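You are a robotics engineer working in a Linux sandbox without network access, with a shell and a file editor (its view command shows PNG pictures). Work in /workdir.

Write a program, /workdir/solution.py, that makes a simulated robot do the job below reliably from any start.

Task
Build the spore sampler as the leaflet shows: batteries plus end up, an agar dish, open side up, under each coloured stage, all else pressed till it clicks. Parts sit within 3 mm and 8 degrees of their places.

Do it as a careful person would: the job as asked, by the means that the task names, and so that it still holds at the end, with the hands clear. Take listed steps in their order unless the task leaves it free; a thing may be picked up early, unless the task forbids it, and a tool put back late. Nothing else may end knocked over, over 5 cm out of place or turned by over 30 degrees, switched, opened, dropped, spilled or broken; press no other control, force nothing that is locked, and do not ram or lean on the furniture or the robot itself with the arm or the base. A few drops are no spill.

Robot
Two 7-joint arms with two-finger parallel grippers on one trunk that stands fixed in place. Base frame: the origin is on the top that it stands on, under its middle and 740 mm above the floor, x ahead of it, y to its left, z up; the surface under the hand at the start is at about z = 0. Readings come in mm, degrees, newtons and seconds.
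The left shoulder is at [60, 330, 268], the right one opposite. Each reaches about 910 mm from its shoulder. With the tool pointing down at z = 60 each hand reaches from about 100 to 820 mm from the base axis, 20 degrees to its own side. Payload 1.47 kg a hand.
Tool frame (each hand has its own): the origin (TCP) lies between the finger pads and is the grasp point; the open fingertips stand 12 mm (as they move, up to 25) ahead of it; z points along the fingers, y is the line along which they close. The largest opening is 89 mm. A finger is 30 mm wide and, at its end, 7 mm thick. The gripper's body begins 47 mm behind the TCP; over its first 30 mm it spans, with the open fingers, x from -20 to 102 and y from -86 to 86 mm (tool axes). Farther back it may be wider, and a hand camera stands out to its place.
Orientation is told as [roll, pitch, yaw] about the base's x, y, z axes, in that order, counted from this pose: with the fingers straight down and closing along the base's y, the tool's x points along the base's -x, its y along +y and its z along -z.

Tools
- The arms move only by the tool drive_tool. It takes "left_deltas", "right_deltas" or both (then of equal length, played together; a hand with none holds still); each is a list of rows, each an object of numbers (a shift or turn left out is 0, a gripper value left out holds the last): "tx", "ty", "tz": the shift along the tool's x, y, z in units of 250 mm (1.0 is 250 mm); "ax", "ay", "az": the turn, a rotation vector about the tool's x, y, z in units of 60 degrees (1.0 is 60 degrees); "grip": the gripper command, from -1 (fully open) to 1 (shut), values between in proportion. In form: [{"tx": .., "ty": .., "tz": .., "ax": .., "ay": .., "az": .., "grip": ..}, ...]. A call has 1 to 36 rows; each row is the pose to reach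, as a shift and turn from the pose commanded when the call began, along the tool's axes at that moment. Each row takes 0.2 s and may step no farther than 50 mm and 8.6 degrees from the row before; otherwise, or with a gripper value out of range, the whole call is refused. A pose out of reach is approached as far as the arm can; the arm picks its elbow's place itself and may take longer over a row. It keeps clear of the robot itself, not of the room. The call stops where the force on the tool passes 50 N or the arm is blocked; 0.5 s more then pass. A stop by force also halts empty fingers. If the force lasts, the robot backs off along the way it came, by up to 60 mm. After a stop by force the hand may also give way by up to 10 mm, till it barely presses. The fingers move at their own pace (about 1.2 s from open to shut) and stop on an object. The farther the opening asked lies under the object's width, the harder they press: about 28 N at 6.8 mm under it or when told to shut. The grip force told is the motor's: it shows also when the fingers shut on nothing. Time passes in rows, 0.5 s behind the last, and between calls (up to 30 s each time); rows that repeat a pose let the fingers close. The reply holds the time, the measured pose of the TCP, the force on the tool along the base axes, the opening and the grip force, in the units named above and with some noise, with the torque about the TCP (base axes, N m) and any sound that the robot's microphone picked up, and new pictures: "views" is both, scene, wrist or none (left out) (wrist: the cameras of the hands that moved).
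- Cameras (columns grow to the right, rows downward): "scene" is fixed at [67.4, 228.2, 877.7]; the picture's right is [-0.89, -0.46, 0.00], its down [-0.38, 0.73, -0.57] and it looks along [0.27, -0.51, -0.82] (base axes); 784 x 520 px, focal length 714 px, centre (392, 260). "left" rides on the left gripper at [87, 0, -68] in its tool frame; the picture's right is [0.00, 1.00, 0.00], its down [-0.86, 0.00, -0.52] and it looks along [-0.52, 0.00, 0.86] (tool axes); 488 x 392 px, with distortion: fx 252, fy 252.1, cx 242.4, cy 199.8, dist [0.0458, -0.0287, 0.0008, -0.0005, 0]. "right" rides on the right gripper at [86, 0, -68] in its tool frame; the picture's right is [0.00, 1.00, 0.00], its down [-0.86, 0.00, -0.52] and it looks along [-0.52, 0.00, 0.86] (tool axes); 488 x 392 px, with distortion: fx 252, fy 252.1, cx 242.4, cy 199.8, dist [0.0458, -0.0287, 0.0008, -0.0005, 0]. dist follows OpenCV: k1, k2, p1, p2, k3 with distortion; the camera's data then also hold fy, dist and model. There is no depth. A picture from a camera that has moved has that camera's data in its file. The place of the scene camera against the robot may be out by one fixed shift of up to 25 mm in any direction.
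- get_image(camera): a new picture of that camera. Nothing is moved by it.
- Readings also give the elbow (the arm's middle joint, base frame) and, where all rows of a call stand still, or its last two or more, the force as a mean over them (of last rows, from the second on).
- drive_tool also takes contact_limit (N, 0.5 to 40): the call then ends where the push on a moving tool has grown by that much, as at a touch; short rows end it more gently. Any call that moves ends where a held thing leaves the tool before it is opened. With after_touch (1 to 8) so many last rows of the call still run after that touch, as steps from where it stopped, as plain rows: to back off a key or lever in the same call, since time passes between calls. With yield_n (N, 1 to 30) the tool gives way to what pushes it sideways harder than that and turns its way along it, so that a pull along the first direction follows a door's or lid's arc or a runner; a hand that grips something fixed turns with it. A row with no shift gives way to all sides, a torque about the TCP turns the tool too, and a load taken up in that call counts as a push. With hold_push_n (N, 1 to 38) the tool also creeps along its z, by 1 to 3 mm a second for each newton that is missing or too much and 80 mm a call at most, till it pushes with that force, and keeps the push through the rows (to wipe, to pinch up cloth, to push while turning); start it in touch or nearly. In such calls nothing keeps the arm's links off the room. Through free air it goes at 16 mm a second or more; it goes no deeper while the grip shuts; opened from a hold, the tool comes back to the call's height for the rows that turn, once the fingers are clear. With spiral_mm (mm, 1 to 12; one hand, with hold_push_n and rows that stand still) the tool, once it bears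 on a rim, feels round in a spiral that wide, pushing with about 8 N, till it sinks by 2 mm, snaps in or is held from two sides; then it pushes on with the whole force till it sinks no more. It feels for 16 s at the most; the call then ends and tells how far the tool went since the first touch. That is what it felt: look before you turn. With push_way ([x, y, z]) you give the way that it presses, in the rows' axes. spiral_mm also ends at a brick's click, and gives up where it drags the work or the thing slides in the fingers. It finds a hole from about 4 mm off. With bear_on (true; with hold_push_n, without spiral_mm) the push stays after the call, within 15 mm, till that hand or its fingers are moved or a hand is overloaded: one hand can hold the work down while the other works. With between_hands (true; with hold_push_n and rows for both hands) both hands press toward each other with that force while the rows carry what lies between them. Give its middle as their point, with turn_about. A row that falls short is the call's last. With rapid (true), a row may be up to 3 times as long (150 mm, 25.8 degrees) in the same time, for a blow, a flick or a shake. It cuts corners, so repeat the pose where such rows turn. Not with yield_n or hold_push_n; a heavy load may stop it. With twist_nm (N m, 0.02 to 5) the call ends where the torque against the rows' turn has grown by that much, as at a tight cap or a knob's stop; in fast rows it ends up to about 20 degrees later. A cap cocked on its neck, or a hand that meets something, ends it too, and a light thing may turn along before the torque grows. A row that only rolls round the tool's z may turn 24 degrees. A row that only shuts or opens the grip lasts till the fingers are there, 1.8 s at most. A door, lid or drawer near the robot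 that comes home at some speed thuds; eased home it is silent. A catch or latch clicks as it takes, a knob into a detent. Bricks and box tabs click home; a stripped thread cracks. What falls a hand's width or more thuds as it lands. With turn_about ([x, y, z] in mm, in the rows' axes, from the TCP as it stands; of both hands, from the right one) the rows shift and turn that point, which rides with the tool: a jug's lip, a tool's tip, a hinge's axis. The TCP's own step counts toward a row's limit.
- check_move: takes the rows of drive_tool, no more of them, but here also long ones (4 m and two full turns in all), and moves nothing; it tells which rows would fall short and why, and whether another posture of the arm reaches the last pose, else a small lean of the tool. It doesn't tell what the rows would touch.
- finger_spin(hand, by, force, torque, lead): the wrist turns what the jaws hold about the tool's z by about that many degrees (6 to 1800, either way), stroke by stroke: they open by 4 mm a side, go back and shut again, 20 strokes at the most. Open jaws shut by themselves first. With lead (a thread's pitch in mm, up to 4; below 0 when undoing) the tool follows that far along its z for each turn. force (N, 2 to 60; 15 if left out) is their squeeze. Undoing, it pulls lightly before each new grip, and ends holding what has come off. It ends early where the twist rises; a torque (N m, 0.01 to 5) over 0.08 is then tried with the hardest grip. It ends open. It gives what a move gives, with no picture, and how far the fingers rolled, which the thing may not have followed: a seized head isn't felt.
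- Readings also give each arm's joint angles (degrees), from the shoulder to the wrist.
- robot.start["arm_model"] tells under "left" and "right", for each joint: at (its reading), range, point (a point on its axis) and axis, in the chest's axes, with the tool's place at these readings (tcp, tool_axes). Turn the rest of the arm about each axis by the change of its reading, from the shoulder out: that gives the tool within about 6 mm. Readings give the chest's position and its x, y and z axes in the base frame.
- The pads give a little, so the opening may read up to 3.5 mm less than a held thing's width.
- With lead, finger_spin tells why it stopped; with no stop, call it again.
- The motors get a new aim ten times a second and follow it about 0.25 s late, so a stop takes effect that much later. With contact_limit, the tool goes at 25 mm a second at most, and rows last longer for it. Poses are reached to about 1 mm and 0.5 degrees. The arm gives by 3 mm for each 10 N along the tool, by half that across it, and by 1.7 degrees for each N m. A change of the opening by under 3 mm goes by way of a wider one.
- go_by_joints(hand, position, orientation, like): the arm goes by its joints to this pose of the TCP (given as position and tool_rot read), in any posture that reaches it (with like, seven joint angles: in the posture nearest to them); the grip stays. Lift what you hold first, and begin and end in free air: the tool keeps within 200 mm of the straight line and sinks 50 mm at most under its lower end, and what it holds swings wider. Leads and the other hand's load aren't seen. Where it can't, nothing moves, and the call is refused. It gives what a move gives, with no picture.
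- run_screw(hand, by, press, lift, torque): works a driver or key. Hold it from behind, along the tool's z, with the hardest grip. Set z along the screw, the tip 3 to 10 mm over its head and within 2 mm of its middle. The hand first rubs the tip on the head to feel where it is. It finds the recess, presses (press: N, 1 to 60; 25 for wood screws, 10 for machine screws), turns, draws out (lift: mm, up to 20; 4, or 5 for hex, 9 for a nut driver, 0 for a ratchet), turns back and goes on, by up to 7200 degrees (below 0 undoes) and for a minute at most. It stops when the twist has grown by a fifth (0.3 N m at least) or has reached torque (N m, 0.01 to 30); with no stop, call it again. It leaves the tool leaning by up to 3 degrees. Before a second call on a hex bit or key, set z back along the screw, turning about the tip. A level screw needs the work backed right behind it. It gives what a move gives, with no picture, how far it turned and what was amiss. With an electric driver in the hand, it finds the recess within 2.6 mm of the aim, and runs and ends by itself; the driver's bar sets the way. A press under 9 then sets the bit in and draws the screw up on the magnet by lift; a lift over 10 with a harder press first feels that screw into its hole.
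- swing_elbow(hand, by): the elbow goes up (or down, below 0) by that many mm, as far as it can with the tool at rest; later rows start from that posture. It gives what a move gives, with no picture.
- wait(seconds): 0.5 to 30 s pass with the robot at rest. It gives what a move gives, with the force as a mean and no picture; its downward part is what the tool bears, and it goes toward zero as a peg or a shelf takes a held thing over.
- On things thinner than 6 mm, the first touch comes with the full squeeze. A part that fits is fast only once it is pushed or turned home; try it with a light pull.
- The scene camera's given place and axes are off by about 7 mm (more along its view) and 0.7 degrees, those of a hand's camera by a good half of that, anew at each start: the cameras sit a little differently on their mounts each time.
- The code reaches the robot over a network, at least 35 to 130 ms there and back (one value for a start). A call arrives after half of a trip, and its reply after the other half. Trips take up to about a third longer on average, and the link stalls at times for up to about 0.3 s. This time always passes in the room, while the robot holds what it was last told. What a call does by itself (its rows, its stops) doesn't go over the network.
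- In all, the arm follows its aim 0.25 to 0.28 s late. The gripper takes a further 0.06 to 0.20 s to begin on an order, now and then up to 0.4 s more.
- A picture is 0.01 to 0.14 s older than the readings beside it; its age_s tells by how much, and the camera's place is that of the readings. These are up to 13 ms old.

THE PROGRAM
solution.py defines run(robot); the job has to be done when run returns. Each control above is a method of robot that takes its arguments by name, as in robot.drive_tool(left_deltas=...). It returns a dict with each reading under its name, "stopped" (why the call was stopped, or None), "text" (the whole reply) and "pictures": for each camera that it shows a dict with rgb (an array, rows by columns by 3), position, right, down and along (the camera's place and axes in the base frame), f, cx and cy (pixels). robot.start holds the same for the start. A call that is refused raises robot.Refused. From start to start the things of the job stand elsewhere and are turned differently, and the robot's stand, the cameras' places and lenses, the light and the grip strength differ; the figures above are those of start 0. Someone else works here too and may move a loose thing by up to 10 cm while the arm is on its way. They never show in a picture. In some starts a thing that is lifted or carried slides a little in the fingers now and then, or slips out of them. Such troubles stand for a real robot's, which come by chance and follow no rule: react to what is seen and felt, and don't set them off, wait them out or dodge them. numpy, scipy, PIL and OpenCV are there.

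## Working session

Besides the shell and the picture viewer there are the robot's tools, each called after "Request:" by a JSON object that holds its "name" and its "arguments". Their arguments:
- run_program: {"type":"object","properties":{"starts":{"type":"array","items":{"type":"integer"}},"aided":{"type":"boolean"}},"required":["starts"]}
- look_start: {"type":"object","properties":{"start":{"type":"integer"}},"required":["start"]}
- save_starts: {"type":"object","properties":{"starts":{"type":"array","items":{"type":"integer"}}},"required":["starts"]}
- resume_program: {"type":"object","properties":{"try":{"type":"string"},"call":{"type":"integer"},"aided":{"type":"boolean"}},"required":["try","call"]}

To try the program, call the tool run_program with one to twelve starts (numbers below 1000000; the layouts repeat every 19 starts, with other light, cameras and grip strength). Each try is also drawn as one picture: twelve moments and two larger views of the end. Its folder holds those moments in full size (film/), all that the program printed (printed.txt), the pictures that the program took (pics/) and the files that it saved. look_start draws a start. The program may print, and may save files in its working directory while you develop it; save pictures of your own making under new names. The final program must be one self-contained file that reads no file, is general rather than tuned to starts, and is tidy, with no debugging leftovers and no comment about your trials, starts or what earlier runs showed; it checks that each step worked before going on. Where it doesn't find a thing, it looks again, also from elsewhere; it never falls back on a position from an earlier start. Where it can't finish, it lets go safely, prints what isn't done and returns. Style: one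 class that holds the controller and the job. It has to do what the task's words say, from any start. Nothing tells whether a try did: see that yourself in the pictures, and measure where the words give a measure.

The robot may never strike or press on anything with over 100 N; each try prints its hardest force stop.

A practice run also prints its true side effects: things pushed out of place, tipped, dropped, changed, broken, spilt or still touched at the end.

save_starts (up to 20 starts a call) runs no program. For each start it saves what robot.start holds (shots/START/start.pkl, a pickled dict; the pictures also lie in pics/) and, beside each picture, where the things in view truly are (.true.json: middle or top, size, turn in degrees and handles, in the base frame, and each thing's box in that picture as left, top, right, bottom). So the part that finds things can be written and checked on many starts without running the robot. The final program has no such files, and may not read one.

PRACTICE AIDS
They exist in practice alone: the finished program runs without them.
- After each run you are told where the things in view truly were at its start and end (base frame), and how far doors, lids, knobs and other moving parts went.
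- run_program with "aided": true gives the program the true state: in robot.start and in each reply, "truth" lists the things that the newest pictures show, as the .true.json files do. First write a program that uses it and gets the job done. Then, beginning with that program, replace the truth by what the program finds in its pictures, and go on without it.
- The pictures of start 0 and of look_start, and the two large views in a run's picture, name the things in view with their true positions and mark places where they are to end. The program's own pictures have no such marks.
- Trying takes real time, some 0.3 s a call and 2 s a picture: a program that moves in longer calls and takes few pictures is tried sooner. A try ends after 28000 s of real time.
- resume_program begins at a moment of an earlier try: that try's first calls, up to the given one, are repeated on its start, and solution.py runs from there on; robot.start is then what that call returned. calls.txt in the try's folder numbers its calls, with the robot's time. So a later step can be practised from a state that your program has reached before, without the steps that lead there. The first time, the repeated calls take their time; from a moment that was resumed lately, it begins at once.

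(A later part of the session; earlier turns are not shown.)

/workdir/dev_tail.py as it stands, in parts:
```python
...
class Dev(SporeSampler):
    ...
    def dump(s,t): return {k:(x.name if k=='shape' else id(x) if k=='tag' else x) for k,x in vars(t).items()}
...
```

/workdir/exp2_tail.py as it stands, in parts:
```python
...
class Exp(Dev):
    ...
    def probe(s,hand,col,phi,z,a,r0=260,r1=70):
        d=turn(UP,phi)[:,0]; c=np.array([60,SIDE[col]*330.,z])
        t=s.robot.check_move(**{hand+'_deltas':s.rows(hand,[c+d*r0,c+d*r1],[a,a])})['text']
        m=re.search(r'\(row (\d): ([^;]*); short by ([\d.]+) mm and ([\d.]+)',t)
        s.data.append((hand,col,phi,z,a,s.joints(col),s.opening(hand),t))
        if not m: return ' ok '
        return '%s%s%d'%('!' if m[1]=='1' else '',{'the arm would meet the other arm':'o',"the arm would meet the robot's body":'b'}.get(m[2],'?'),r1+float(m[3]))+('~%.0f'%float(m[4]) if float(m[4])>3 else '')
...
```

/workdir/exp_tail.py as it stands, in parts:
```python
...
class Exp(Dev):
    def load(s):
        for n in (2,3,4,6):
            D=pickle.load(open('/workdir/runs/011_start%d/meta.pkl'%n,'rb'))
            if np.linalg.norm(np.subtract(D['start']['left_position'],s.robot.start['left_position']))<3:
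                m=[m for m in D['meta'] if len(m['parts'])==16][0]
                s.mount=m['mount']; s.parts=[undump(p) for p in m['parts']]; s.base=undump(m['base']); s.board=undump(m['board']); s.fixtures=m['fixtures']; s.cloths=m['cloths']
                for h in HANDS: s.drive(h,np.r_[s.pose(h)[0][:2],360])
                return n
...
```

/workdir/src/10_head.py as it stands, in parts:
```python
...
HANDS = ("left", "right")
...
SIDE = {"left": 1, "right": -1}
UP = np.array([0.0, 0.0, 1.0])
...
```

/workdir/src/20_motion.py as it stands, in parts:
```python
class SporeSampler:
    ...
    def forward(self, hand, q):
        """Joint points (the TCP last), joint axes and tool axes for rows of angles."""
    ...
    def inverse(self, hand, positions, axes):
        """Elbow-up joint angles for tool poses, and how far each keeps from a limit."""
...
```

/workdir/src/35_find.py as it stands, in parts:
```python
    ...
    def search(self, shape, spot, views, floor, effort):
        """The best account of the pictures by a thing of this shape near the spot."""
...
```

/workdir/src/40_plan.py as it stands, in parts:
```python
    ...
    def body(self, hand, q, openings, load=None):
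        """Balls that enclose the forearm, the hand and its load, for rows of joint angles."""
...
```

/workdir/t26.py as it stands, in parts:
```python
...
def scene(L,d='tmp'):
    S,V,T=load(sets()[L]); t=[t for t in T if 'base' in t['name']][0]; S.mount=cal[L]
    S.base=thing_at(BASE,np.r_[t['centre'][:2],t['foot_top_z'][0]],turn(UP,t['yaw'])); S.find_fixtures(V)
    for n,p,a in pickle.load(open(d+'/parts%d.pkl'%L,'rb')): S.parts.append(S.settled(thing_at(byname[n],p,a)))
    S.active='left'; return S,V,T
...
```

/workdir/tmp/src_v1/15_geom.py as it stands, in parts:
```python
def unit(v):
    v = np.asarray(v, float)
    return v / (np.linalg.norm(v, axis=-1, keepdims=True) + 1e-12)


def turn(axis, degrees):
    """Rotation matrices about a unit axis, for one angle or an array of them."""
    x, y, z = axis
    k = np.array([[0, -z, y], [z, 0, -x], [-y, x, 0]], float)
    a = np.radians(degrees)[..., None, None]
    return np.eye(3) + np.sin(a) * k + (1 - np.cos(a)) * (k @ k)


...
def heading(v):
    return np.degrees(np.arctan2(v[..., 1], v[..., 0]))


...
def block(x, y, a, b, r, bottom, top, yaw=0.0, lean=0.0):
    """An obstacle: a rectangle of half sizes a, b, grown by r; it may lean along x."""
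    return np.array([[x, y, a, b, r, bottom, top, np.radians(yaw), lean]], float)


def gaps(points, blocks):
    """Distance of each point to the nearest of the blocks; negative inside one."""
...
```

```bash
cd /workdir && cat src/60_job.py; cat ev.sh lg.sh rl.py sub.py mock.py t26.py t27.py
```

```text
    # ------------------------------------------------------------------ gripping
    def pick_up(self, part, plan):
        """Grip a part as planned and lift it. Tells whether it is in the hand."""
        hand, position, axes = plan.hand, plan.way.position, plan.way.axes
        self.use(hand)
        self.set_opening(hand, plan.opening)
        if not self.travel(hand, position + HOVER * UP, axes):
            self.failures.append((hand, position, axes))
            return False
        above = max((part.place + part.shape.hull @ part.axes.T)[:, 2]) + 38 - position[2]
        for height in HOVER, np.clip(above, 20, HOVER - 10):
            if height < HOVER:
                self.drive(hand, position + height * UP, axes)
            seen = self.confirm(part, self.snap(hand))
            if not seen:
                return False
            axes = seen.axes @ part.axes.T @ axes
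            position, part = seen.place - axes @ plan.hold.place, seen
        if not self.align(hand, position + height * UP, axes):
            self.shift(hand, -height * UP, pace=5, contact_limit=4)
        reached = np.linalg.norm(self.pose(hand)[0] - position) < 3
        if reached and self.grip(hand, part, plan.hold.width):
            self.shift(hand, HOVER * UP, pace=20)
            return self.holding(hand)
        self.failures.append((hand, position, axes))
        self.set_opening(hand, plan.opening)
        self.rise(hand, position[2] + HOVER)
        self.lose(part)
        return False

    def align(self, hand, position, axes):
        """Go to a pose by touch, and make up for what the arm misses it by. Returns why it stopped."""
        stopped = self.drive(hand, position, axes, pace=5, contact_limit=5)
        for _ in range(2):
            miss = position - self.pose(hand)[0]
            if not stopped and 0.4 < np.linalg.norm(miss[:2]) < 5:
                self.shift(hand, miss)
        return stopped

    def grip(self, hand, part, width):
        """Shut the fingers. Tells whether they stopped on a thing of this width."""
        self.set_opening(hand, 0)
        if not width - 4.5 < self.opening(hand) < width + 2:
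            return False
        position, axes = self.pose(hand)
        place, turned_by = (part.place - position) @ axes, axes.T @ part.axes
        place[1] -= (place + turned_by[:, 2] * part.shape.height / 2)[1]
        self.held[hand] = changed(part, place=place, axes=turned_by, hand=hand, width=width)
        self.forget(part)
        return True

    def holding(self, hand):
        """Whether the part is still in the fingers. If it isn't, it is sought."""
        if self.opening(hand) > self.held[hand].width - 6:
            return True
        place = self.in_room(hand).place
        self.held[hand] = None
        self.rise(hand, self.pose(hand)[0][2] + 40)
        self.seek(place)
        return False

    # ------------------------------------------------------------------ placing
    def bring(self, hand, target, foot):
        """Bring the held part just over the target, by sight. Returns the target as it was seen."""
        width = self.held[hand].width
        ways = self.ways(hand, self.held[hand], target, (width, width + RELEASE), -1.5)
        way = next((way for way in ways if not self.refused(hand, way)), None)
        if not way:
            return None
        if not self.travel(hand, way.position + HOVER * UP, way.axes):
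            if self.holding(hand):
                self.failures.append((hand, way.position, way.axes))
            return None
        spun = target.axes.T @ way.axes @ self.held[hand].axes
        for first in True, False:
            if not self.holding(hand):
                return None
            view = self.snap(hand)
            self.sight_held(hand, view)
            if foot and first:
                if not self.sight_seat(view, target):
                    return None
                target = self.seat_for(target, foot)
            axes = target.axes @ spun @ self.held[hand].axes.T
            position = target.place - axes @ self.held[hand].place
            if self.align(hand, position + (target.shape.lead + 6) * UP, axes):
                self.back_off(hand)
                return None
        return changed(target, axes=target.axes @ spun) if self.holding(hand) else None

    def back_off(self, hand):
        if self.holding(hand):
            self.shift(hand, (self.held[hand].shape.lead + 25) * UP, pace=5)
            self.holding(hand)

    def height_over(self, hand, target):
        return self.in_room(hand).place[2] - target.place[2]

    def lower(self, hand, target, height):
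        """Lower the held part by touch to this height over the target. Tells whether it got there."""
        self.shift(hand, 0, rest=2)
        tare = self.force(hand)
        for limit in 3, 4, 5:
            self.shift(hand, (height - self.height_over(hand, target)) * UP, pace=1.5, contact_limit=limit)
            self.shift(hand, 0, rest=2)
            if self.opening(hand) < self.held[hand].width - 6:
                return False
            force = self.force(hand) - tare
            if np.linalg.norm(force) > 1.5:
                self.shift(hand, np.clip(force * (0.2, 0.2, 0.3), -2, 2))
            if self.height_over(hand, target) < max(height, 0) + 2:
                return True
        return False

    def press_home(self, hand, part):
        """Press on a part that lies on its seat, with the fingertips. Tells whether it went home.

        Gripped, it would pass the arm's sideways error on to the joints below and undo them.
        """
        axes, corner = self.aim[hand][1], 0
        if angle(axes[:, 2], -UP) < 8:
            axes = swing(axes[:, 2], -UP) @ axes
        else:
            corner = -15 * np.sign(axes[2, 0])
        home = part.place + part.shape.top * UP - axes @ (corner, 0, fingertip(PINCH))
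        self.rise(hand, home[2] + 14)
        self.drive(hand, home + 14 * UP, axes, opening=PINCH, rest=3)
        for limit in 9, 13, 18:
            self.align(hand, home + 7 * UP, axes)
            self.shift(hand, 0, rest=2)
            tare = self.force(hand)[2]
            self.shift(hand, -4 * UP, pace=2, contact_limit=3)
            for _ in range(15):
                if self.unclicked and self.force(hand)[2] < tare + limit:
                    self.shift(hand, -UP)
            height = self.pose(hand)[0][2] - home[2]
            self.rise(hand, home[2] + 8)
            if not self.unclicked:
                return True
        self.unclicked = 0
        return height < 1.5

    def put(self, hand, target, foot=None):
        """Put the held part at the target and let it go. Tells whether it is there, as it should be."""
        target = self.bring(hand, target, foot)
        if not target:
            return False
        clicks = target.seated and target.shape.clicks
        self.unclicked += clicks
        if not self.lower(hand, target, 2.5 if clicks else -3):
            self.back_off(hand)
            self.unclicked = max(self.unclicked - clicks, 0)
            return False
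        self.set_opening(hand, self.held[hand].width + RELEASE)
        self.held[hand] = None
        self.remember(target)
        home = not (clicks and self.unclicked) or self.press_home(hand, target)
        self.rise(hand, self.pose(hand)[0][2] + 60)
        if home and (clicks or not target.seated or self.sits(hand, target)):
            return True
        self.lose(target)
        return False

    def free_spots(self, part, lying=False):
        """Places on the board where the part can stand, or lie, by itself."""
        spots = patch(np.arange(-120, 121, 30), np.arange(-270, 271, 30), BOARD.height)
        spots = self.board.place + spots @ self.board.axes.T
        room = gaps(spots + 5 * UP, np.vstack([self.surroundings(part), self.cloths]))
        cost = np.linalg.norm(spots - part.place, axis=1) / 10 - np.minimum(room, 80)
        yaws = np.arange(0, 360, 90 if lying or not part.shape.radius else 360)
        return [changed(part, place=spots[i] - UP * (part.shape.hull @ axes[2]).min(), axes=axes,
                        hand=None, seated=False, inspected=False)
                for i in np.argsort(cost)[:6] if room[i] > 45
                for axes in turn(UP, yaws) @ turn((0, 1, 0), 90 * lying)]

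    def set_aside(self, hand):
        """Put the held part down on a free spot."""
        for lying in False, True:
            for spot in self.free_spots(self.in_room(hand), lying) if self.held[hand] else ():
                if self.held[hand]:
                    self.put(hand, spot)

    # ------------------------------------------------------------------ the job
    def plan_for(self, part, foot, ahead=True):
        """A plan to take the part to its seat, else to where it can be gripped better."""
        plan = self.plan_grip(part, [self.seat_for(part, foot)]) or self.plan_grip(part, self.free_spots(part))
        for spot in self.free_spots(part, lying=True) if ahead and not plan and tilt(part) > 45 else ():
            plan = self.plan_grip(part, [spot])
            if plan and self.plan_for(spot, foot, ahead=False):
                break
        return plan

    def install(self, kind, foot):
        """One step of the leaflet. Tells whether the part ended on its seat."""
        self.failures, self.phantoms = [], []
        for _ in range(ATTEMPTS):
            self.seat = self.base.place + self.base.axes @ foot
            loose = [part for part in self.parts if part.shape is SHAPES[kind] and not part.seated]
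            if not loose:
                self.seek(self.base.place)
                if self.missing()[kind] and not any(part.shape is SHAPES[kind] and not part.seated
                                                    for part in self.parts):
                    return False
                continue
            part = min(loose, key=lambda part: np.linalg.norm(part.place - self.seat))
            plan = (tilt(part) < 1 or part.inspected) and self.plan_for(part, foot)
            if not plan:
                self.failures = []
                self.lose(part)
            elif self.pick_up(part, plan):
                hand = plan.hand
                for _ in range(4 if plan.target.seated else 0):
                    if self.held[hand] and self.put(hand, self.seat_for(part, foot), foot):
                        return True
                if not plan.target.seated:
                    self.put(hand, plan.target)
                self.set_aside(hand)
                if self.held[hand]:
                    return False
        return False

    def build(self):
        """Do the leaflet's steps in their order, and say what is left undone."""
        done = 0
        if self.survey():
            if self.missing():
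                self.seek(self.base.place)
            while done < len(STEPS) and self.install(*STEPS[done]):
                done += 1
        for hand in HANDS:
            self.park(hand)
        left = ", ".join(SHAPES[kind].name for kind, _ in STEPS[done:])
        print(f"Not fitted: {left}." if left else "The spore sampler is built.")


def run(robot):
    SporeSampler(robot).build()
#!/bin/sh
# ev.sh run [from to]: notable events only
awk -v a=${2:-0} -v b=${3:-99999} '$1>=a && $1<=b' /workdir/runs/$1/log.txt | grep -E "seek \[|found|gone|False|None cpu|refused|EV|FAILED|ABORT|plan|follow" | grep -v "force on the tool changed\|EV snap | None\|GO refused" | sed 's/, / /g; s/  */ /g; s/ cpu [0-9.]*//; s/battery cover/cover/; s/\.[0-9] / /g; s/\.[0-9]\]/]/g; s/stopped.*held thing left.*w/LEFT TOOL w/' | cut -c1-125
#!/bin/sh
# lg.sh run from to
awk -v a=$2 -v b=$3 '$1>=a && $1<=b' /workdir/runs/$1/log.txt | grep -v 'EV None | stopped in row [0-9]* ([a-z]* hand): the force on the tool changed' | sed 's/ *| stopped in row [0-9]* ([a-z]* hand): the force on the tool changed.*//; s/, / /g; s/  */ /g' | cut -c1-160
"""load a run's meta.pkl"""
from off import *
byname={s.name:s for s in list(SHAPES.values())+[BASE,BOARD]}
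def undump(d): return d and Record(**dict(d,shape=byname[d['shape']]))
class Run:
    def __init__(s,name):
        D=pickle.load(open('/workdir/runs/%s/meta.pkl'%name,'rb')); s.meta=D['meta']; s.S=SporeSampler(FakeRobot(D['start'])); s.start=D['start']
    def view(s,n):
        m=s.meta[n]; return Record(**m['view'],rgb=cv2.imdecode(m['jpg'],1),layers={},held=undump(m['held']))
    def at(s,n):
        """state as it was when picture n was taken"""
        m=s.meta[n]; S=s.S; S.mount=m['mount']; S.parts=[undump(p) for p in m['parts']]; S.base=undump(m['base']); S.board=undump(m['board']); S.fixtures=m['fixtures']; S.cloths=m['cloths']
        v=s.view(n); h=v.hand; p,R=v.tool; S.state=dict(S.state); S.active=h
        S.state[h+'_position']=p; S.state[h+'_tool_rot']=Rotation.from_matrix(R@TOOL_DOWN).as_euler('xyz',degrees=True); S.state[h+'_gripper_width']=v.opening
        S.state[h+'_joint angles']=S.inverse(h,p,R)[0][0]; S.aim[h]=(p,R)
        S.held=dict.fromkeys(HANDS)
        if v.held: S.held[h]=changed(v.held,place=(v.held.place-p)@R,axes=R.T@v.held.axes)
        return S,v
def gam(im,g=0.55): return (255*(im/255.)**g).astype(np.uint8)
def sub(f,a,b):
    f='/workdir/src/'+f; s=open(f).read(); assert s.count(a)==1,(f,s.count(a),a); open(f,'w').write(s.replace(a,b))
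def method(f,name,text):
    """replace a whole method"""
    import re
    f='/workdir/src/'+f; s=open(f).read(); m=re.search(r'(    @staticmethod\n)?    def %s\(.*?(?=\n\n    (def |@|# -)|\n\n\n|\n\Z)'%name,s,re.S); assert m,name
    s=s[:m.start()]+text.strip('\n')+s[m.end():] if text else s[:m.start()]+s[m.end():].lstrip('\n')
    open(f,'w').write(s)
"""kinematic mock: no vision, tests planning/travel/job logic"""
from off import *
exec(compile(open('dev_tail.py').read(),'tail','exec'))
cal=pickle.load(open('tmp/cal.pkl','rb')); byname={s.name:s for s in SHAPES.values()}
class Mock:
    Refused=RuntimeError
    def __init__(s,start): s.start=start; s.st={k:v for k,v in start.items() if k not in('pictures','truth')}; s.st['t']=0
    def setpose(s,h,p,R,q=None):
        s.st[h+'_position']=list(p); s.st[h+'_tool_rot']=Rotation.from_matrix(R@TOOL_DOWN).as_euler('xyz',degrees=True).tolist()
        if q is None:
            q,l=s.S.inverse(h,p,R); q=q[0]
            if l[0]<0: print('   !! drive beyond reach',h,p,l)
        s.st[h+'_joint angles']=list(q)
    def drive_tool(s,contact_limit=None,**k):
        (key,rows),=k.items(); h=key.split('_')[0]; p,R=s.S.pose(h); r=rows[-1]; heard=None; stopped=None
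        p=p+R@np.array([r['tx'],r['ty'],r['tz']])*250; R=R@spin(np.array([r['ax'],r['ay'],r['az']])*60)
        if contact_limit==3 and not s.S.held[h]: heard='snap'
        s.setpose(h,p,R); s.st['t']+=0.5+0.2*len(rows)
        if 'grip' in r: s.st[h+'_gripper_width']=(1-r['grip'])*44.4 if r['grip']<1 else s.S.w
        return dict(s.st,stopped=stopped,heard=heard)
    def go_by_joints(s,hand,position,orientation,like):
        s.st['t']+=1+np.abs(np.array(like)-s.S.joints(hand)).max()/30
        s.setpose(hand,position,Rotation.from_euler('xyz',orientation,degrees=True).as_matrix()@TOOL_DOWN,like); return dict(s.st,stopped=None)
class M(Dev):
    limit=3000
    def snap(s,h): s.meta.append(0); return Record(n=len(s.meta),hand=h)
    def sight(s,t,v,sl): return changed(t,likeness=1)
    def sight_held(s,h,v): pass
    def gone(s,p,v): return False
    def shown(s,p,v): return 99
    def sits(s,h,p): return True
    def grip(s,h,p,w): s.w=w; return super().grip(h,p,w)
    def lose(s,p): s.look_round(s.active,middle(p),240,4); p.inspected=True
    def take_stock(s,v): return []
    def survey(s):
        base,parts,fx,s.base,s.parts,s.fixtures=s.base,s.parts,s.fixtures,None,[],s.fixtures[:6]
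        for hand in HANDS: s.drive(hand,np.r_[s.pose(hand)[0][:2],360])
        n=[len(s.scan(h)) for h in HANDS]; s.base,s.fixtures=base,fx
        n+=[len(s.look_round(h,base.place+46*UP,200,6)) for h in HANDS[::-1]]; s.parts=parts
        s.say('views',n,brief=True); return True
for L,f in sets().items():
    if sys.argv[1:] and str(L) not in sys.argv[1:]: continue
    S0,V,T=load(f); t=[t for t in T if 'base' in t['name']][0]; S0.mount=cal[L]
    S0.base=thing_at(BASE,np.r_[t['centre'][:2],t['foot_top_z'][0]],turn(UP,t['yaw'])); S0.find_fixtures(V)
    R=Mock(S0.robot.start); S=R.S=M(R)
    S.base,S.board,S.fixtures,S.cloths=S0.base,S0.board,S0.fixtures,S0.cloths
    for n,p,a in pickle.load(open('tmp/parts%d.pkl'%L,'rb')): S.parts.append(S.settled(thing_at(byname[n],p,a)))
    t0=time.time(); print('L',L,end=' '); S.build(); print('\n'.join(S.brief)); print('t %.0f calls %d pics %d cpu %.0f'%(S.t,S.ncall,len(S.meta),time.time()-t0),flush=True)
    open('tmp/mock%d.txt'%L,'w').write('\n'.join(S.lines))
from off import *
cal=pickle.load(open('tmp/cal.pkl','rb')); byname={s.name:s for s in SHAPES.values()}
def scene(L,d='tmp'):
    S,V,T=load(sets()[L]); t=[t for t in T if 'base' in t['name']][0]; S.mount=cal[L]
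    S.base=thing_at(BASE,np.r_[t['centre'][:2],t['foot_top_z'][0]],turn(UP,t['yaw'])); S.find_fixtures(V)
    for n,p,a in pickle.load(open(d+'/parts%d.pkl'%L,'rb')): S.parts.append(S.settled(thing_at(byname[n],p,a)))
    S.active='left'; return S,V,T
if __name__=='__main__':
  for L in (4,5,13):
    for d in ('tmp/src_v1','tmp'):
        S,V,T=scene(L,d); p=[p for p in S.parts if tilt(p)>60][0]; print(L,d,p.place,p.axes[:,2])
    for hold in S.holds(p):
        r=[]
        for h in HANDS:
            w=S.ways(h,hold,p,(hold.width,hold.width+7)); 
            if w: r.append((h,'%.1f'%w[0].cost,'pitch %.0f'%angle(w[0].axes[:,2],-UP),'seat',len(S.ways(h,hold,S.seat_for(p,(66,16,12)),(26,35))),'free',[len(S.ways(h,hold,t,(26,35))) for t in S.free_spots(p)]))
        if r: print('  lean %.0f'%angle(hold.axes[:,2],-UP),hold.place,r)
from t26 import *
def setp(S,h,p,a,w=60):
    S.state=dict(S.state); S.state[h+'_position']=p; S.state[h+'_tool_rot']=Rotation.from_matrix(a@TOOL_DOWN).as_euler('xyz',degrees=True); S.state[h+'_joint angles']=S.inverse(h,p,a)[0][0]; S.aim[h]=(np.array(p,float),a); S.state[h+'_gripper_width']=w
S,V,T=scene(12); print(S.base.place,S.board.place,S.fixtures[-2])
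for z in range(140,460,40): print(z,[S.inverse('left',(408,-344,z),tool_axes(y,p))[1][0].round() for y,p in ((180,0),(90,0),(90,30),(-90,30),(0,30))])
S,V,T=scene(5); print(S.base.place,S.board.place,S.fixtures[-2])
```

```bash
cd /workdir && cat exp2_tail.py; ls runs | tail -20; ls runs/015*; grep -h "GO refused" runs/014_*/log.txt | sed 's/.*\] //' | cut -c1-200 | sort | uniq -c | sort -rn | head -20
```

```text
import re
class Exp(Dev):
    def rows(s,hand,ps,As):
        start,frame=s.aim[hand]
        return [dict(zip(("tx","ty","tz","ax","ay","az"),np.r_[(p-start)@frame/250,turn_between(frame,a)@frame/60].tolist())) for p,a in zip(ps,As)]
    def gg(s,hand,p,a):
        p=np.array(p,float); q,l=s.inverse(hand,p,a); r=s.go(hand,p,a,q[0]); return r
    def probe(s,hand,col,phi,z,a,r0=260,r1=70):
        d=turn(UP,phi)[:,0]; c=np.array([60,SIDE[col]*330.,z])
        t=s.robot.check_move(**{hand+'_deltas':s.rows(hand,[c+d*r0,c+d*r1],[a,a])})['text']
        m=re.search(r'\(row (\d): ([^;]*); short by ([\d.]+) mm and ([\d.]+)',t)
        s.data.append((hand,col,phi,z,a,s.joints(col),s.opening(hand),t))
        if not m: return ' ok '
        return '%s%s%d'%('!' if m[1]=='1' else '',{'the arm would meet the other arm':'o',"the arm would meet the robot's body":'b'}.get(m[2],'?'),r1+float(m[3]))+('~%.0f'%float(m[4]) if float(m[4])>3 else '')
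    def build(s):
        s.data=[]
        for h in HANDS: s.drive(h,np.r_[s.pose(h)[0][:2],360])
        for h in HANDS: s.park(h)
        for hand in HANDS:
            col=OTHER[hand]; sg=SIDE[hand]; s.active=hand; s.set_opening(hand,50)
            for pk in ((220,740),(-40,760),(400,620)):
                s.gg(col,(pk[0],SIDE[col]*pk[1],380),tool_axes(SIDE[col]*160)); s.say(hand,'park',pk,_r(s.joints(col)))
                for yaw in (0,180) if pk[0]==220 else (0,):
                    # yaw 0: camera toward -x ; 180: camera toward +x
                    a=tool_axes(-sg*(60 if yaw==0 else 180)); s.gg(hand,(300,-sg*120,200),a)
                    for z in (40,120,200,280):
                        s.say('  yaw',yaw,'z',z,[s.probe(hand,col,sg*phi,z,a) for phi in (-30,-10,10,30,50,70)])
            s.park(col)
            for w in (88,30):
                s.set_opening(hand,w)
                for yaw in (180,135,90):
                    a=tool_axes(yaw*sg,0); s.gg(hand,(330,sg*330,200),a)
                    s.say('  own w',w,'yaw',yaw,[s.probe(hand,hand,0,z,a) for z in (120,200,280)])
            s.park(hand)
def run(robot):
    s=Exp(robot)
    try: s.build()
    except BaseException: s.say(traceback.format_exc()[-900:],brief=True)
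    pickle.dump(s.data,open('data.pkl','wb'))
    open('log.txt','w').write('\n'.join(s.lines)+'\n'); print(s.brief[-1:])
011_start4
011_start6
012_start2
012_start3
012_start4
012_start6
013_start4
014_start38
014_start39
014_start40
014_start41
014_start42
014_start43
014_start44
014_start45
014_start46
014_start47
014_start48
014_start49
015_start4
calls.txt
data.pkl
film
film.png
log.txt
pics
printed.txt
solution.py
     87 it found no way there; nothing moved
```

```bash
cd /workdir && for s in 41 42 43 44 46 47 48 49; do echo == $s; grep -E "GO refused|travel False|plan " runs/014_start$s/log.txt | awk '/plan/{p=$0;next}{if(p){print p;p=""};print}' | sed 's/, / /g; s/  */ /g; s/\.[0-9]\([] ]\)/\1/g' | cut -c1-150 | head -9; done
```

```text
== 41
382 537s plan yellow stage [176 186 7] tilt 19 right cost 6 lean 0 w 56 open 68 seat True cpu 1.3
386 549s travel False right [560 -303 262] -> [168 186 111] cpu 0.1
386 549s plan yellow stage [176 186 7] tilt 19 right cost 5 lean 0 w 56 open 68 seat True cpu 0.8
388 551s GO refused right [168 186 140] it found no way there; nothing moved
388 551s travel False right [560 -303 262] -> [168 186 111] cpu 0.0
388 551s plan yellow stage [176 186 7] tilt 19 right cost 5 lean 0 w 56 open 68 seat True cpu 1.2
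390 553s GO refused right [168 186 140] it found no way there; nothing moved
390 553s travel False right [560 -303 262] -> [168 186 111] cpu 0.0
426 595s plan agar dish [164 -244 0] tilt 0 left cost 8 lean 0 w 39 open 51 seat True cpu 1.3
== 42
111 222s plan battery [188 -296 12] tilt 91 right cost 24 lean 45 w 26 open 38 seat False cpu 4.4
114 240s GO refused right [188 -337 300] it found no way there; nothing moved
114 240s travel False right [220 -304 300] -> [188 -337 111] cpu 0.1
114 240s plan battery [237 -220 21] tilt 90 right cost 22 lean 45 w 26 open 38 seat False cpu 5.9
117 280s travel False left [637 273 314] -> [193 -325 111] cpu 0.1
117 280s plan battery [237 -220 21] tilt 90 left cost 21 lean 45 w 26 open 38 seat False cpu 5.8
119 312s GO refused left [193 -325 140] it found no way there; nothing moved
119 312s travel False left [637 273 314] -> [193 -325 111] cpu 0.1
129 356s plan battery [189 -296 12] tilt 90 right cost 24 lean 45 w 26 open 38 seat False cpu 4.0
== 43
487 778s plan agar dish [172 -258 4] tilt 10 left cost 10 lean 0 w 39 open 51 seat True cpu 1.6
491 792s travel False left [597 286 258] -> [167 -256 115] cpu 0.0
491 792s plan agar dish [172 -258 4] tilt 10 left cost 8 lean 0 w 39 open 51 seat True cpu 1.3
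493 796s GO refused left [167 -256 140] it found no way there; nothing moved
493 796s travel False left [597 286 258] -> [167 -256 115] cpu 0.0
493 796s plan agar dish [172 -258 4] tilt 10 left cost 8 lean 0 w 39 open 51 seat True cpu 1.4
495 798s GO refused left [167 -256 115] it found no way there; nothing moved
495 798s travel False left [597 286 258] -> [167 -256 115] cpu 0.0
495 798s plan agar dish [172 -258 4] tilt 10 left cost 10 lean 0 w 39 open 51 seat True cpu 1.6
== 44
147 280s plan battery cover [181 -446 5] tilt 9 left cost 14 lean 30 w 43 open 55 seat True cpu 3.9
150 297s travel False left [683 255 341] -> [180 -436 117] cpu 0.1
150 297s plan battery cover [181 -446 5] tilt 9 left cost 12 lean 30 w 43 open 55 seat True cpu 3.3
152 304s travel False left [569 -164 285] -> [180 -436 117] cpu 0.1
== 46
330 506s plan agar dish [202 -335 9] tilt 0 left cost 12 lean 15 w 39 open 51 seat True cpu 2.7
333 516s travel False left [635 273 282] -> [203 -334 123] cpu 0.1
333 516s plan agar dish [202 -335 9] tilt 0 left cost 10 lean 15 w 39 open 51 seat True cpu 2.2
335 519s GO refused left [203 -334 140] it found no way there; nothing moved
335 519s travel False left [635 273 282] -> [203 -334 123] cpu 0.0
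335 519s plan agar dish [202 -335 9] tilt 0 left cost 11 lean 15 w 39 open 51 seat True cpu 2.4
337 523s GO refused left [202 -333 140] it found no way there; nothing moved
337 523s travel False left [635 273 282] -> [202 -333 123] cpu 0.0
337 523s plan agar dish [202 -335 9] tilt 0 left cost 11 lean 15 w 39 open 51 seat True cpu 2.5
== 47
537 757s plan agar dish [148 -246 0] tilt 0 left cost 9 lean 0 w 39 open 51 seat True cpu 1.4
541 767s travel False left [584 271 270] -> [148 -246 111] cpu 0.1
541 767s plan agar dish [148 -246 0] tilt 0 left cost 7 lean 0 w 39 open 51 seat True cpu 1.0
543 770s GO refused left [148 -246 180] it found no way there; nothing moved
543 770s travel False left [584 271 270] -> [148 -246 111] cpu 0.1
543 770s plan agar dish [148 -246 0] tilt 0 left cost 7 lean 0 w 39 open 51 seat True cpu 1.1
545 772s GO refused left [148 -246 140] it found no way there; nothing moved
545 772s travel False left [584 271 270] -> [148 -246 111] cpu 0.0
545 772s plan agar dish [148 -246 0] tilt 0 left cost 7 lean 0 w 39 open 51 seat True cpu 1.1
== 48
263 387s plan agar dish [224 -376 9] tilt 0 left cost 12 lean 15 w 39 open 51 seat True cpu 2.7
266 398s travel False left [664 279 332] -> [225 -375 123] cpu 0.1
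266 398s plan agar dish [224 -376 9] tilt 0 left cost 10 lean 15 w 39 open 51 seat True cpu 1.7
268 401s GO refused left [225 -375 220] it found no way there; nothing moved
268 401s travel False left [664 279 332] -> [225 -375 123] cpu 0.1
268 401s plan agar dish [224 -376 9] tilt 0 left cost 10 lean 15 w 39 open 51 seat True cpu 1.6
270 404s GO refused left [224 -375 220] it found no way there; nothing moved
270 404s travel False left [664 279 332] -> [224 -375 123] cpu 0.1
270 404s plan agar dish [224 -376 9] tilt 0 left cost 10 lean 15 w 39 open 51 seat True cpu 1.8
== 49
140 249s plan battery cover [191 -470 0] tilt 0 right cost 12 lean 15 w 43 open 55 seat True cpu 3.2
152 271s travel False right [395 -218 173] -> [394 -146 166] cpu 0.1
489 679s plan agar dish [174 -282 5] tilt 14 left cost 12 lean 15 w 39 open 51 seat True cpu 2.5
493 694s travel False left [606 274 266] -> [167 -281 118] cpu 0.0
493 694s plan agar dish [174 -282 5] tilt 14 left cost 10 lean 15 w 39 open 51 seat True cpu 2.0
495 697s GO refused left [167 -281 118] it found no way there; nothing moved
495 697s travel False left [606 274 266] -> [167 -281 118] cpu 0.0
495 697s plan agar dish [174 -282 5] tilt 14 left cost 12 lean 15 w 39 open 51 seat True cpu 2.6
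497 700s GO refused left [166 -280 118] it found no way there; nothing moved
```

```bash
cd /workdir && cat > t30.py <<'E'
from t26 import *
import re
from scipy.optimize import least_squares
S,V,T=scene(4)
D=pickle.load(open('runs/015_start4/data.pkl','rb'))
rows=[]
for hand,col,phi,z,a,qo,w,t in D:
    m=re.search(r'\(row (\d): ([^;]*); short by ([\d.]+) mm and ([\d.]+)',t)
    if not m or m[1]=='1' or float(m[4])>3: continue
    r=70+float(m[3]); p=np.array([60,SIDE[col]*330.,z])+turn(UP,phi)[:,0]*r
    q,l=S.inverse(hand,p,a)
    rows.append((hand,col,phi,z,a,qo,w,m[2],p,q[0],l[0]))
print(Counter((r[0]==r[1],r[7]) for r in rows))
pickle.dump(rows,open('tmp/probe.pkl','wb'))
for h in HANDS:
    P,J,_=S.forward(h,np.array([[SIDE[h]*0.,0,0,100,0,70,0]])); print(h,P[0].round(),J[0].round(1))
print(D[5][-1])
E
python3 t30.py; cat runs/015_start4/log.txt | cut -c1-120 | head -50
```

```text
Counter({(False, 'the arm would meet the other arm'): 120, (True, "the arm would meet the robot's body"): 28, (False, "the arm would meet the robot's body"): 8, (True, 'joint 2, 4 at its end (1 is at the shoulder)'): 8})
left [[ 60. 330. 268.]
 [ 60. 330. 268.]
 [ 60. 330. 561.]
 [113. 330. 561.]
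 [463. 330. 578.]
 [463. 330. 578.]
 [555. 330. 496.]
 [581. 330. 348.]] [[ 0.   0.  -1. ]
 [ 0.   1.   0. ]
 [ 0.   0.  -1. ]
 [ 0.   1.   0. ]
 [-1.   0.   0.2]
 [ 0.   1.   0. ]
 [-0.2  0.   1. ]]
right [[  60. -330.  268.]
 [  60. -330.  268.]
 [  60. -330.  561.]
 [ 113. -330.  561.]
 [ 463. -330.  578.]
 [ 463. -330.  578.]
 [ 555. -330.  496.]
 [ 581. -330.  348.]] [[ 0.   0.   1. ]
 [-0.   1.   0. ]
 [-0.   0.   1. ]
 [-0.   1.   0. ]
 [ 1.   0.  -0.2]
 [-0.   1.  -0. ]
 [ 0.2 -0.  -1. ]]
left hand would fall short: row 2 (row 2: the arm would meet the other arm; short by 62.0 mm and 0.0 degrees; no clear posture reaches the last pose from here)
6 11s left park (220, 740) [-64.9, -6.6, -3.6, 99.3, -0.2, 87.3, -88.3]
8 16s   yaw 0 z 40 ['!?187', '!?101', 'o181', 'o181', 'o163', 'o132']
8 16s   yaw 0 z 120 ['!?188', '!?108', 'o184', 'o185', 'o168', 'o159']
8 16s   yaw 0 z 200 ['!?199', '!?122', 'o189', 'o211', 'o174', 'o159']
8 16s   yaw 0 z 280 ['!?220', '!?146', 'o186', 'o216', 'o186', 'o175']
9 24s   yaw 180 z 40 ['!?187', '!?101', 'o188', 'o180', 'o165', 'b144']
9 24s   yaw 180 z 120 ['!?188', '!?107', 'o189', 'o185', 'o180', 'o159']
9 24s   yaw 180 z 200 ['!?200', '!?122', 'o193', 'o196', 'o190', 'o177']
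9 24s   yaw 180 z 280 ['!?220', '!?146', 'o181', 'o187', 'o197', 'o186']
10 27s left park (-40, 760) [-98.5, -6.4, -4.4, 98.9, -0.3, 87.5, -122.8]
11 33s   yaw 0 z 40 ['!?187', '!?101', 'o172', 'b156', 'b141', 'b119']
11 33s   yaw 0 z 120 ['!?188', '!?108', 'o178', 'o165', 'o144', 'o116']
11 33s   yaw 0 z 200 ['!?200', '!?122', 'o205', 'o165', 'o147', 'o121']
11 33s   yaw 0 z 280 ['!?220', '!?146', 'o211', 'o188', 'o153', 'o141']
12 37s left park (400, 620) [-40.9, -5.4, 0.1, 98.0, 0.2, 87.3, -60.6]
13 38s   yaw 0 z 40 ['!?187', '!?101', 'o164', 'o166', 'o180', 'o171']
13 38s   yaw 0 z 120 ['!?188', '!?108', 'o162', 'o176', 'o185', 'o177']
13 38s   yaw 0 z 200 ['!?200', '!?122', 'o157', 'o197', 'o206', 'o189']
13 38s   yaw 0 z 280 ['!?220', '!?146', 'o155', 'o200', 'o212', 'o177']
16 47s   own w 88 yaw 180 ['?125', 'b125', 'b82']
17 49s   own w 88 yaw 135 ['?123', 'b130', 'b112']
18 51s   own w 88 yaw 90 ['b164', 'b157', 'b130']
20 55s   own w 30 yaw 180 ['?125', 'b125', 'b89']
21 57s   own w 30 yaw 135 ['?123', 'b121', 'b95']
22 59s   own w 30 yaw 90 ['b141', 'b131', 'b103']
25 64s right park (220, 740) [-65.9, -6.6, -2.5, 99.1, -0.3, 87.3, -88.3]
27 68s   yaw 0 z 40 ['!?185', '!?102', 'o183', 'o181', 'o164', 'o129']
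27 68s   yaw 0 z 120 ['!?188', '!?106', 'o186', 'o185', 'o168', 'o160']
27 68s   yaw 0 z 200 ['!?199', '!?122', 'o190', 'o212', 'o173', 'o160']
27 68s   yaw 0 z 280 ['!?219', '!?146', 'o187', 'o216', 'o185', 'o174']
28 76s   yaw 180 z 40 ['!?186', '!?101', 'o188', 'o180', 'o164', 'b144']
28 76s   yaw 180 z 120 ['!?188', '!?106', 'o189', 'o183', 'o179', 'o160']
28 76s   yaw 180 z 200 ['!?199', '!?122', 'o193', 'o197', 'o190', 'o174']
28 76s   yaw 180 z 280 ['!?219', '!?145', 'o181', 'o188', 'o195', 'o183']
29 80s right park (-40, 760) [-99.3, -6.5, -3.3, 99.1, -0.3, 87.2, -122.6]
30 85s   yaw 0 z 40 ['!?185', '!?102', 'o172', 'b157', 'b141', 'b119']
30 85s   yaw 0 z 120 ['!?188', '!?106', 'o178', 'o165', 'o144', 'o116']
30 85s   yaw 0 z 200 ['!?199', '!?122', 'o207', 'o165', 'o146', 'o122']
30 85s   yaw 0 z 280 ['!?219', '!?146', 'o211', 'o188', 'o153', 'o142']
31 89s right park (400, 620) [-41.8, -5.2, 1.5, 97.8, -0.1, 87.3, -60.2]
32 90s   yaw 0 z 40 ['!?185', '!?102', 'o166', 'o168', 'o178', 'o173']
32 90s   yaw 0 z 120 ['!?188', '!?106', 'o164', 'o176', 'o185', 'o175']
32 90s   yaw 0 z 200 ['!?199', '!?122', 'o158', 'o197', 'o207', 'o187']
32 90s   yaw 0 z 280 ['!?219', '!?146', 'o157', 'o200', 'o212', 'o175']
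35 99s   own w 88 yaw 180 ['?127', 'b125', 'b82']
36 101s   own w 88 yaw 135 ['?124', 'b130', 'b113']
37 103s   own w 88 yaw 90 ['b162', 'b157', 'b130']
39 108s   own w 30 yaw 180 ['?127', 'b125', 'b89']
40 110s   own w 30 yaw 135 ['?124', 'b121', 'b97']
41 112s   own w 30 yaw 90 ['b142', 'b133', 'b103']
```

```bash
cd /workdir && cat > t31.py <<'E'
from t26 import *
from scipy.optimize import least_squares
S,V,T=scene(4)
rows=[r for r in pickle.load(open('tmp/probe.pkl','rb')) if r[0]!=r[1]]
pre=[]
for hand,col,phi,z,a,qo,w,why,p,q,l in rows:
    c,r=S.body(hand,q[None],[w]); P,J,_=S.forward(col,qo[None])
    W=S.forward(hand,q[None])[0][0]
    pre.append((c[0],r,P[0],J[0],SIDE[col],W))
def model(x,P,J,sg):
    rc,d,a,r,zb,zt,ru,du=x[:8]
    s=P[0]; lat=-sg*J[1]; lat=unit(lat*(1,1,0))
    b=[block(*s[:2],0,0,rc,0,320), block(*(s+lat*d)[:2],a,0,r,zb,zt,heading(lat))]
    for f in (0.4,0.7,1): 
        c=s+(P[2]-s)*f+lat*du; b.append(block(*c[:2],0,0,ru,c[2]-50,c[2]+50))
    return np.vstack(b)
def res(x,det=False):
    out=[]
    for c,r,P,J,sg,W in pre:
        cc=np.vstack([c,W[5],W[6],(W[5]+W[6])/2]); rr=np.r_[r[:-5],[x[8]]*5,x[9],x[10],x[9]]
        g=gaps(cc,model(x,P,J,sg))-rr
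        out.append((g.min(),g.argmin()-len(c)) if det else g.min())
    return out
x0=np.array([70,40,20,60,180,340,55,20,55,55,50.])
f=least_squares(lambda x:np.r_[res(x),(x-x0)*0.05],x0,diff_step=1e-2,x_scale=10)
print(f.x.round(1), np.std(res(f.x)), np.abs(res(f.x)).max())
for r,g in list(zip(rows,res(f.x,True)))[:64]: print(r[5][0].round(),r[2],r[3],r[7][-5:],'%.0f'%g[0],g[1],end=' | ')
print(pre[0][3][1],pre[0][4],pre[-1][3][1],pre[-1][4])
E
python3 t31.py
```

```text
[ 70.9  57.   21.4  53.3 179.9 346.1  59.4  75.2  48.3  48.9  48.4] 5.215267592957196 14.660713195800781
-65.0 10 40 r arm 1 2 | -65.0 30 40 r arm 1 1 | -65.0 50 40 r arm -4 1 | -65.0 70 40 r arm -10 -6 | -65.0 10 120 r arm 2 -21 | -65.0 30 120 r arm -11 -19 | -65.0 50 120 r arm -6 -7 | -65.0 70 120 r arm 3 -7 | -65.0 10 200 r arm 3 -21 | -65.0 30 200 r arm 4 -21 | -65.0 50 200 r arm -6 -7 | -65.0 70 200 r arm -6 -7 | -65.0 10 280 r arm 0 -21 | -65.0 30 280 r arm 6 -21 | -65.0 50 280 r arm -4 -21 | -65.0 70 280 r arm -0 -7 | -65.0 10 40 r arm 7 2 | -65.0 30 40 r arm 0 1 | -65.0 50 40 r arm -2 1 | -65.0 70 40  body -2 -6 | -65.0 10 120 r arm 2 -13 | -65.0 30 120 r arm 3 -14 | -65.0 50 120 r arm 0 -47 | -65.0 70 120 r arm -2 -47 | -65.0 10 200 r arm 6 -13 | -65.0 30 200 r arm 12 1 | -65.0 50 200 r arm 5 -47 | -65.0 70 200 r arm 5 -47 | -65.0 10 280 r arm -3 -13 | -65.0 30 280 r arm -2 -14 | -65.0 50 280 r arm 6 -47 | -65.0 70 280 r arm -3 -47 | -98.0 10 40 r arm -1 1 | -98.0 30 40  body 1 -6 | -98.0 50 40  body 1 -21 | -98.0 70 40  body -1 -21 | -98.0 10 120 r arm -11 -19 | -98.0 30 120 r arm 2 -21 | -98.0 50 120 r arm 4 -21 | -98.0 70 120 r arm -4 -21 | -98.0 10 200 r arm 5 -21 | -98.0 30 200 r arm -6 -7 | -98.0 50 200 r arm 0 -7 | -98.0 70 200 r arm 0 -21 | -98.0 10 280 r arm 5 -21 | -98.0 30 280 r arm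 -2 -21 | -98.0 50 280 r arm -5 -7 | -98.0 70 280 r arm 13 -7 | -41.0 10 40 r arm -1 0 | -41.0 30 40 r arm -6 1 | -41.0 50 40 r arm -0 1 | -41.0 70 40 r arm 0 1 | -41.0 10 120 r arm -3 2 | -41.0 30 120 r arm -10 -19 | -41.0 50 120 r arm -5 -19 | -41.0 70 120 r arm 2 -7 | -41.0 10 200 r arm -4 0 | -41.0 30 200 r arm -1 -21 | -41.0 50 200 r arm 6 -21 | -41.0 70 200 r arm 8 1 | -41.0 10 280 r arm -4 -12 | -41.0 30 280 r arm 2 -21 | -41.0 50 280 r arm 7 -21 | -41.0 70 280 r arm -7 1 | [0.91 0.42 0.  ] -1 [-0.67  0.74  0.  ] 1
```

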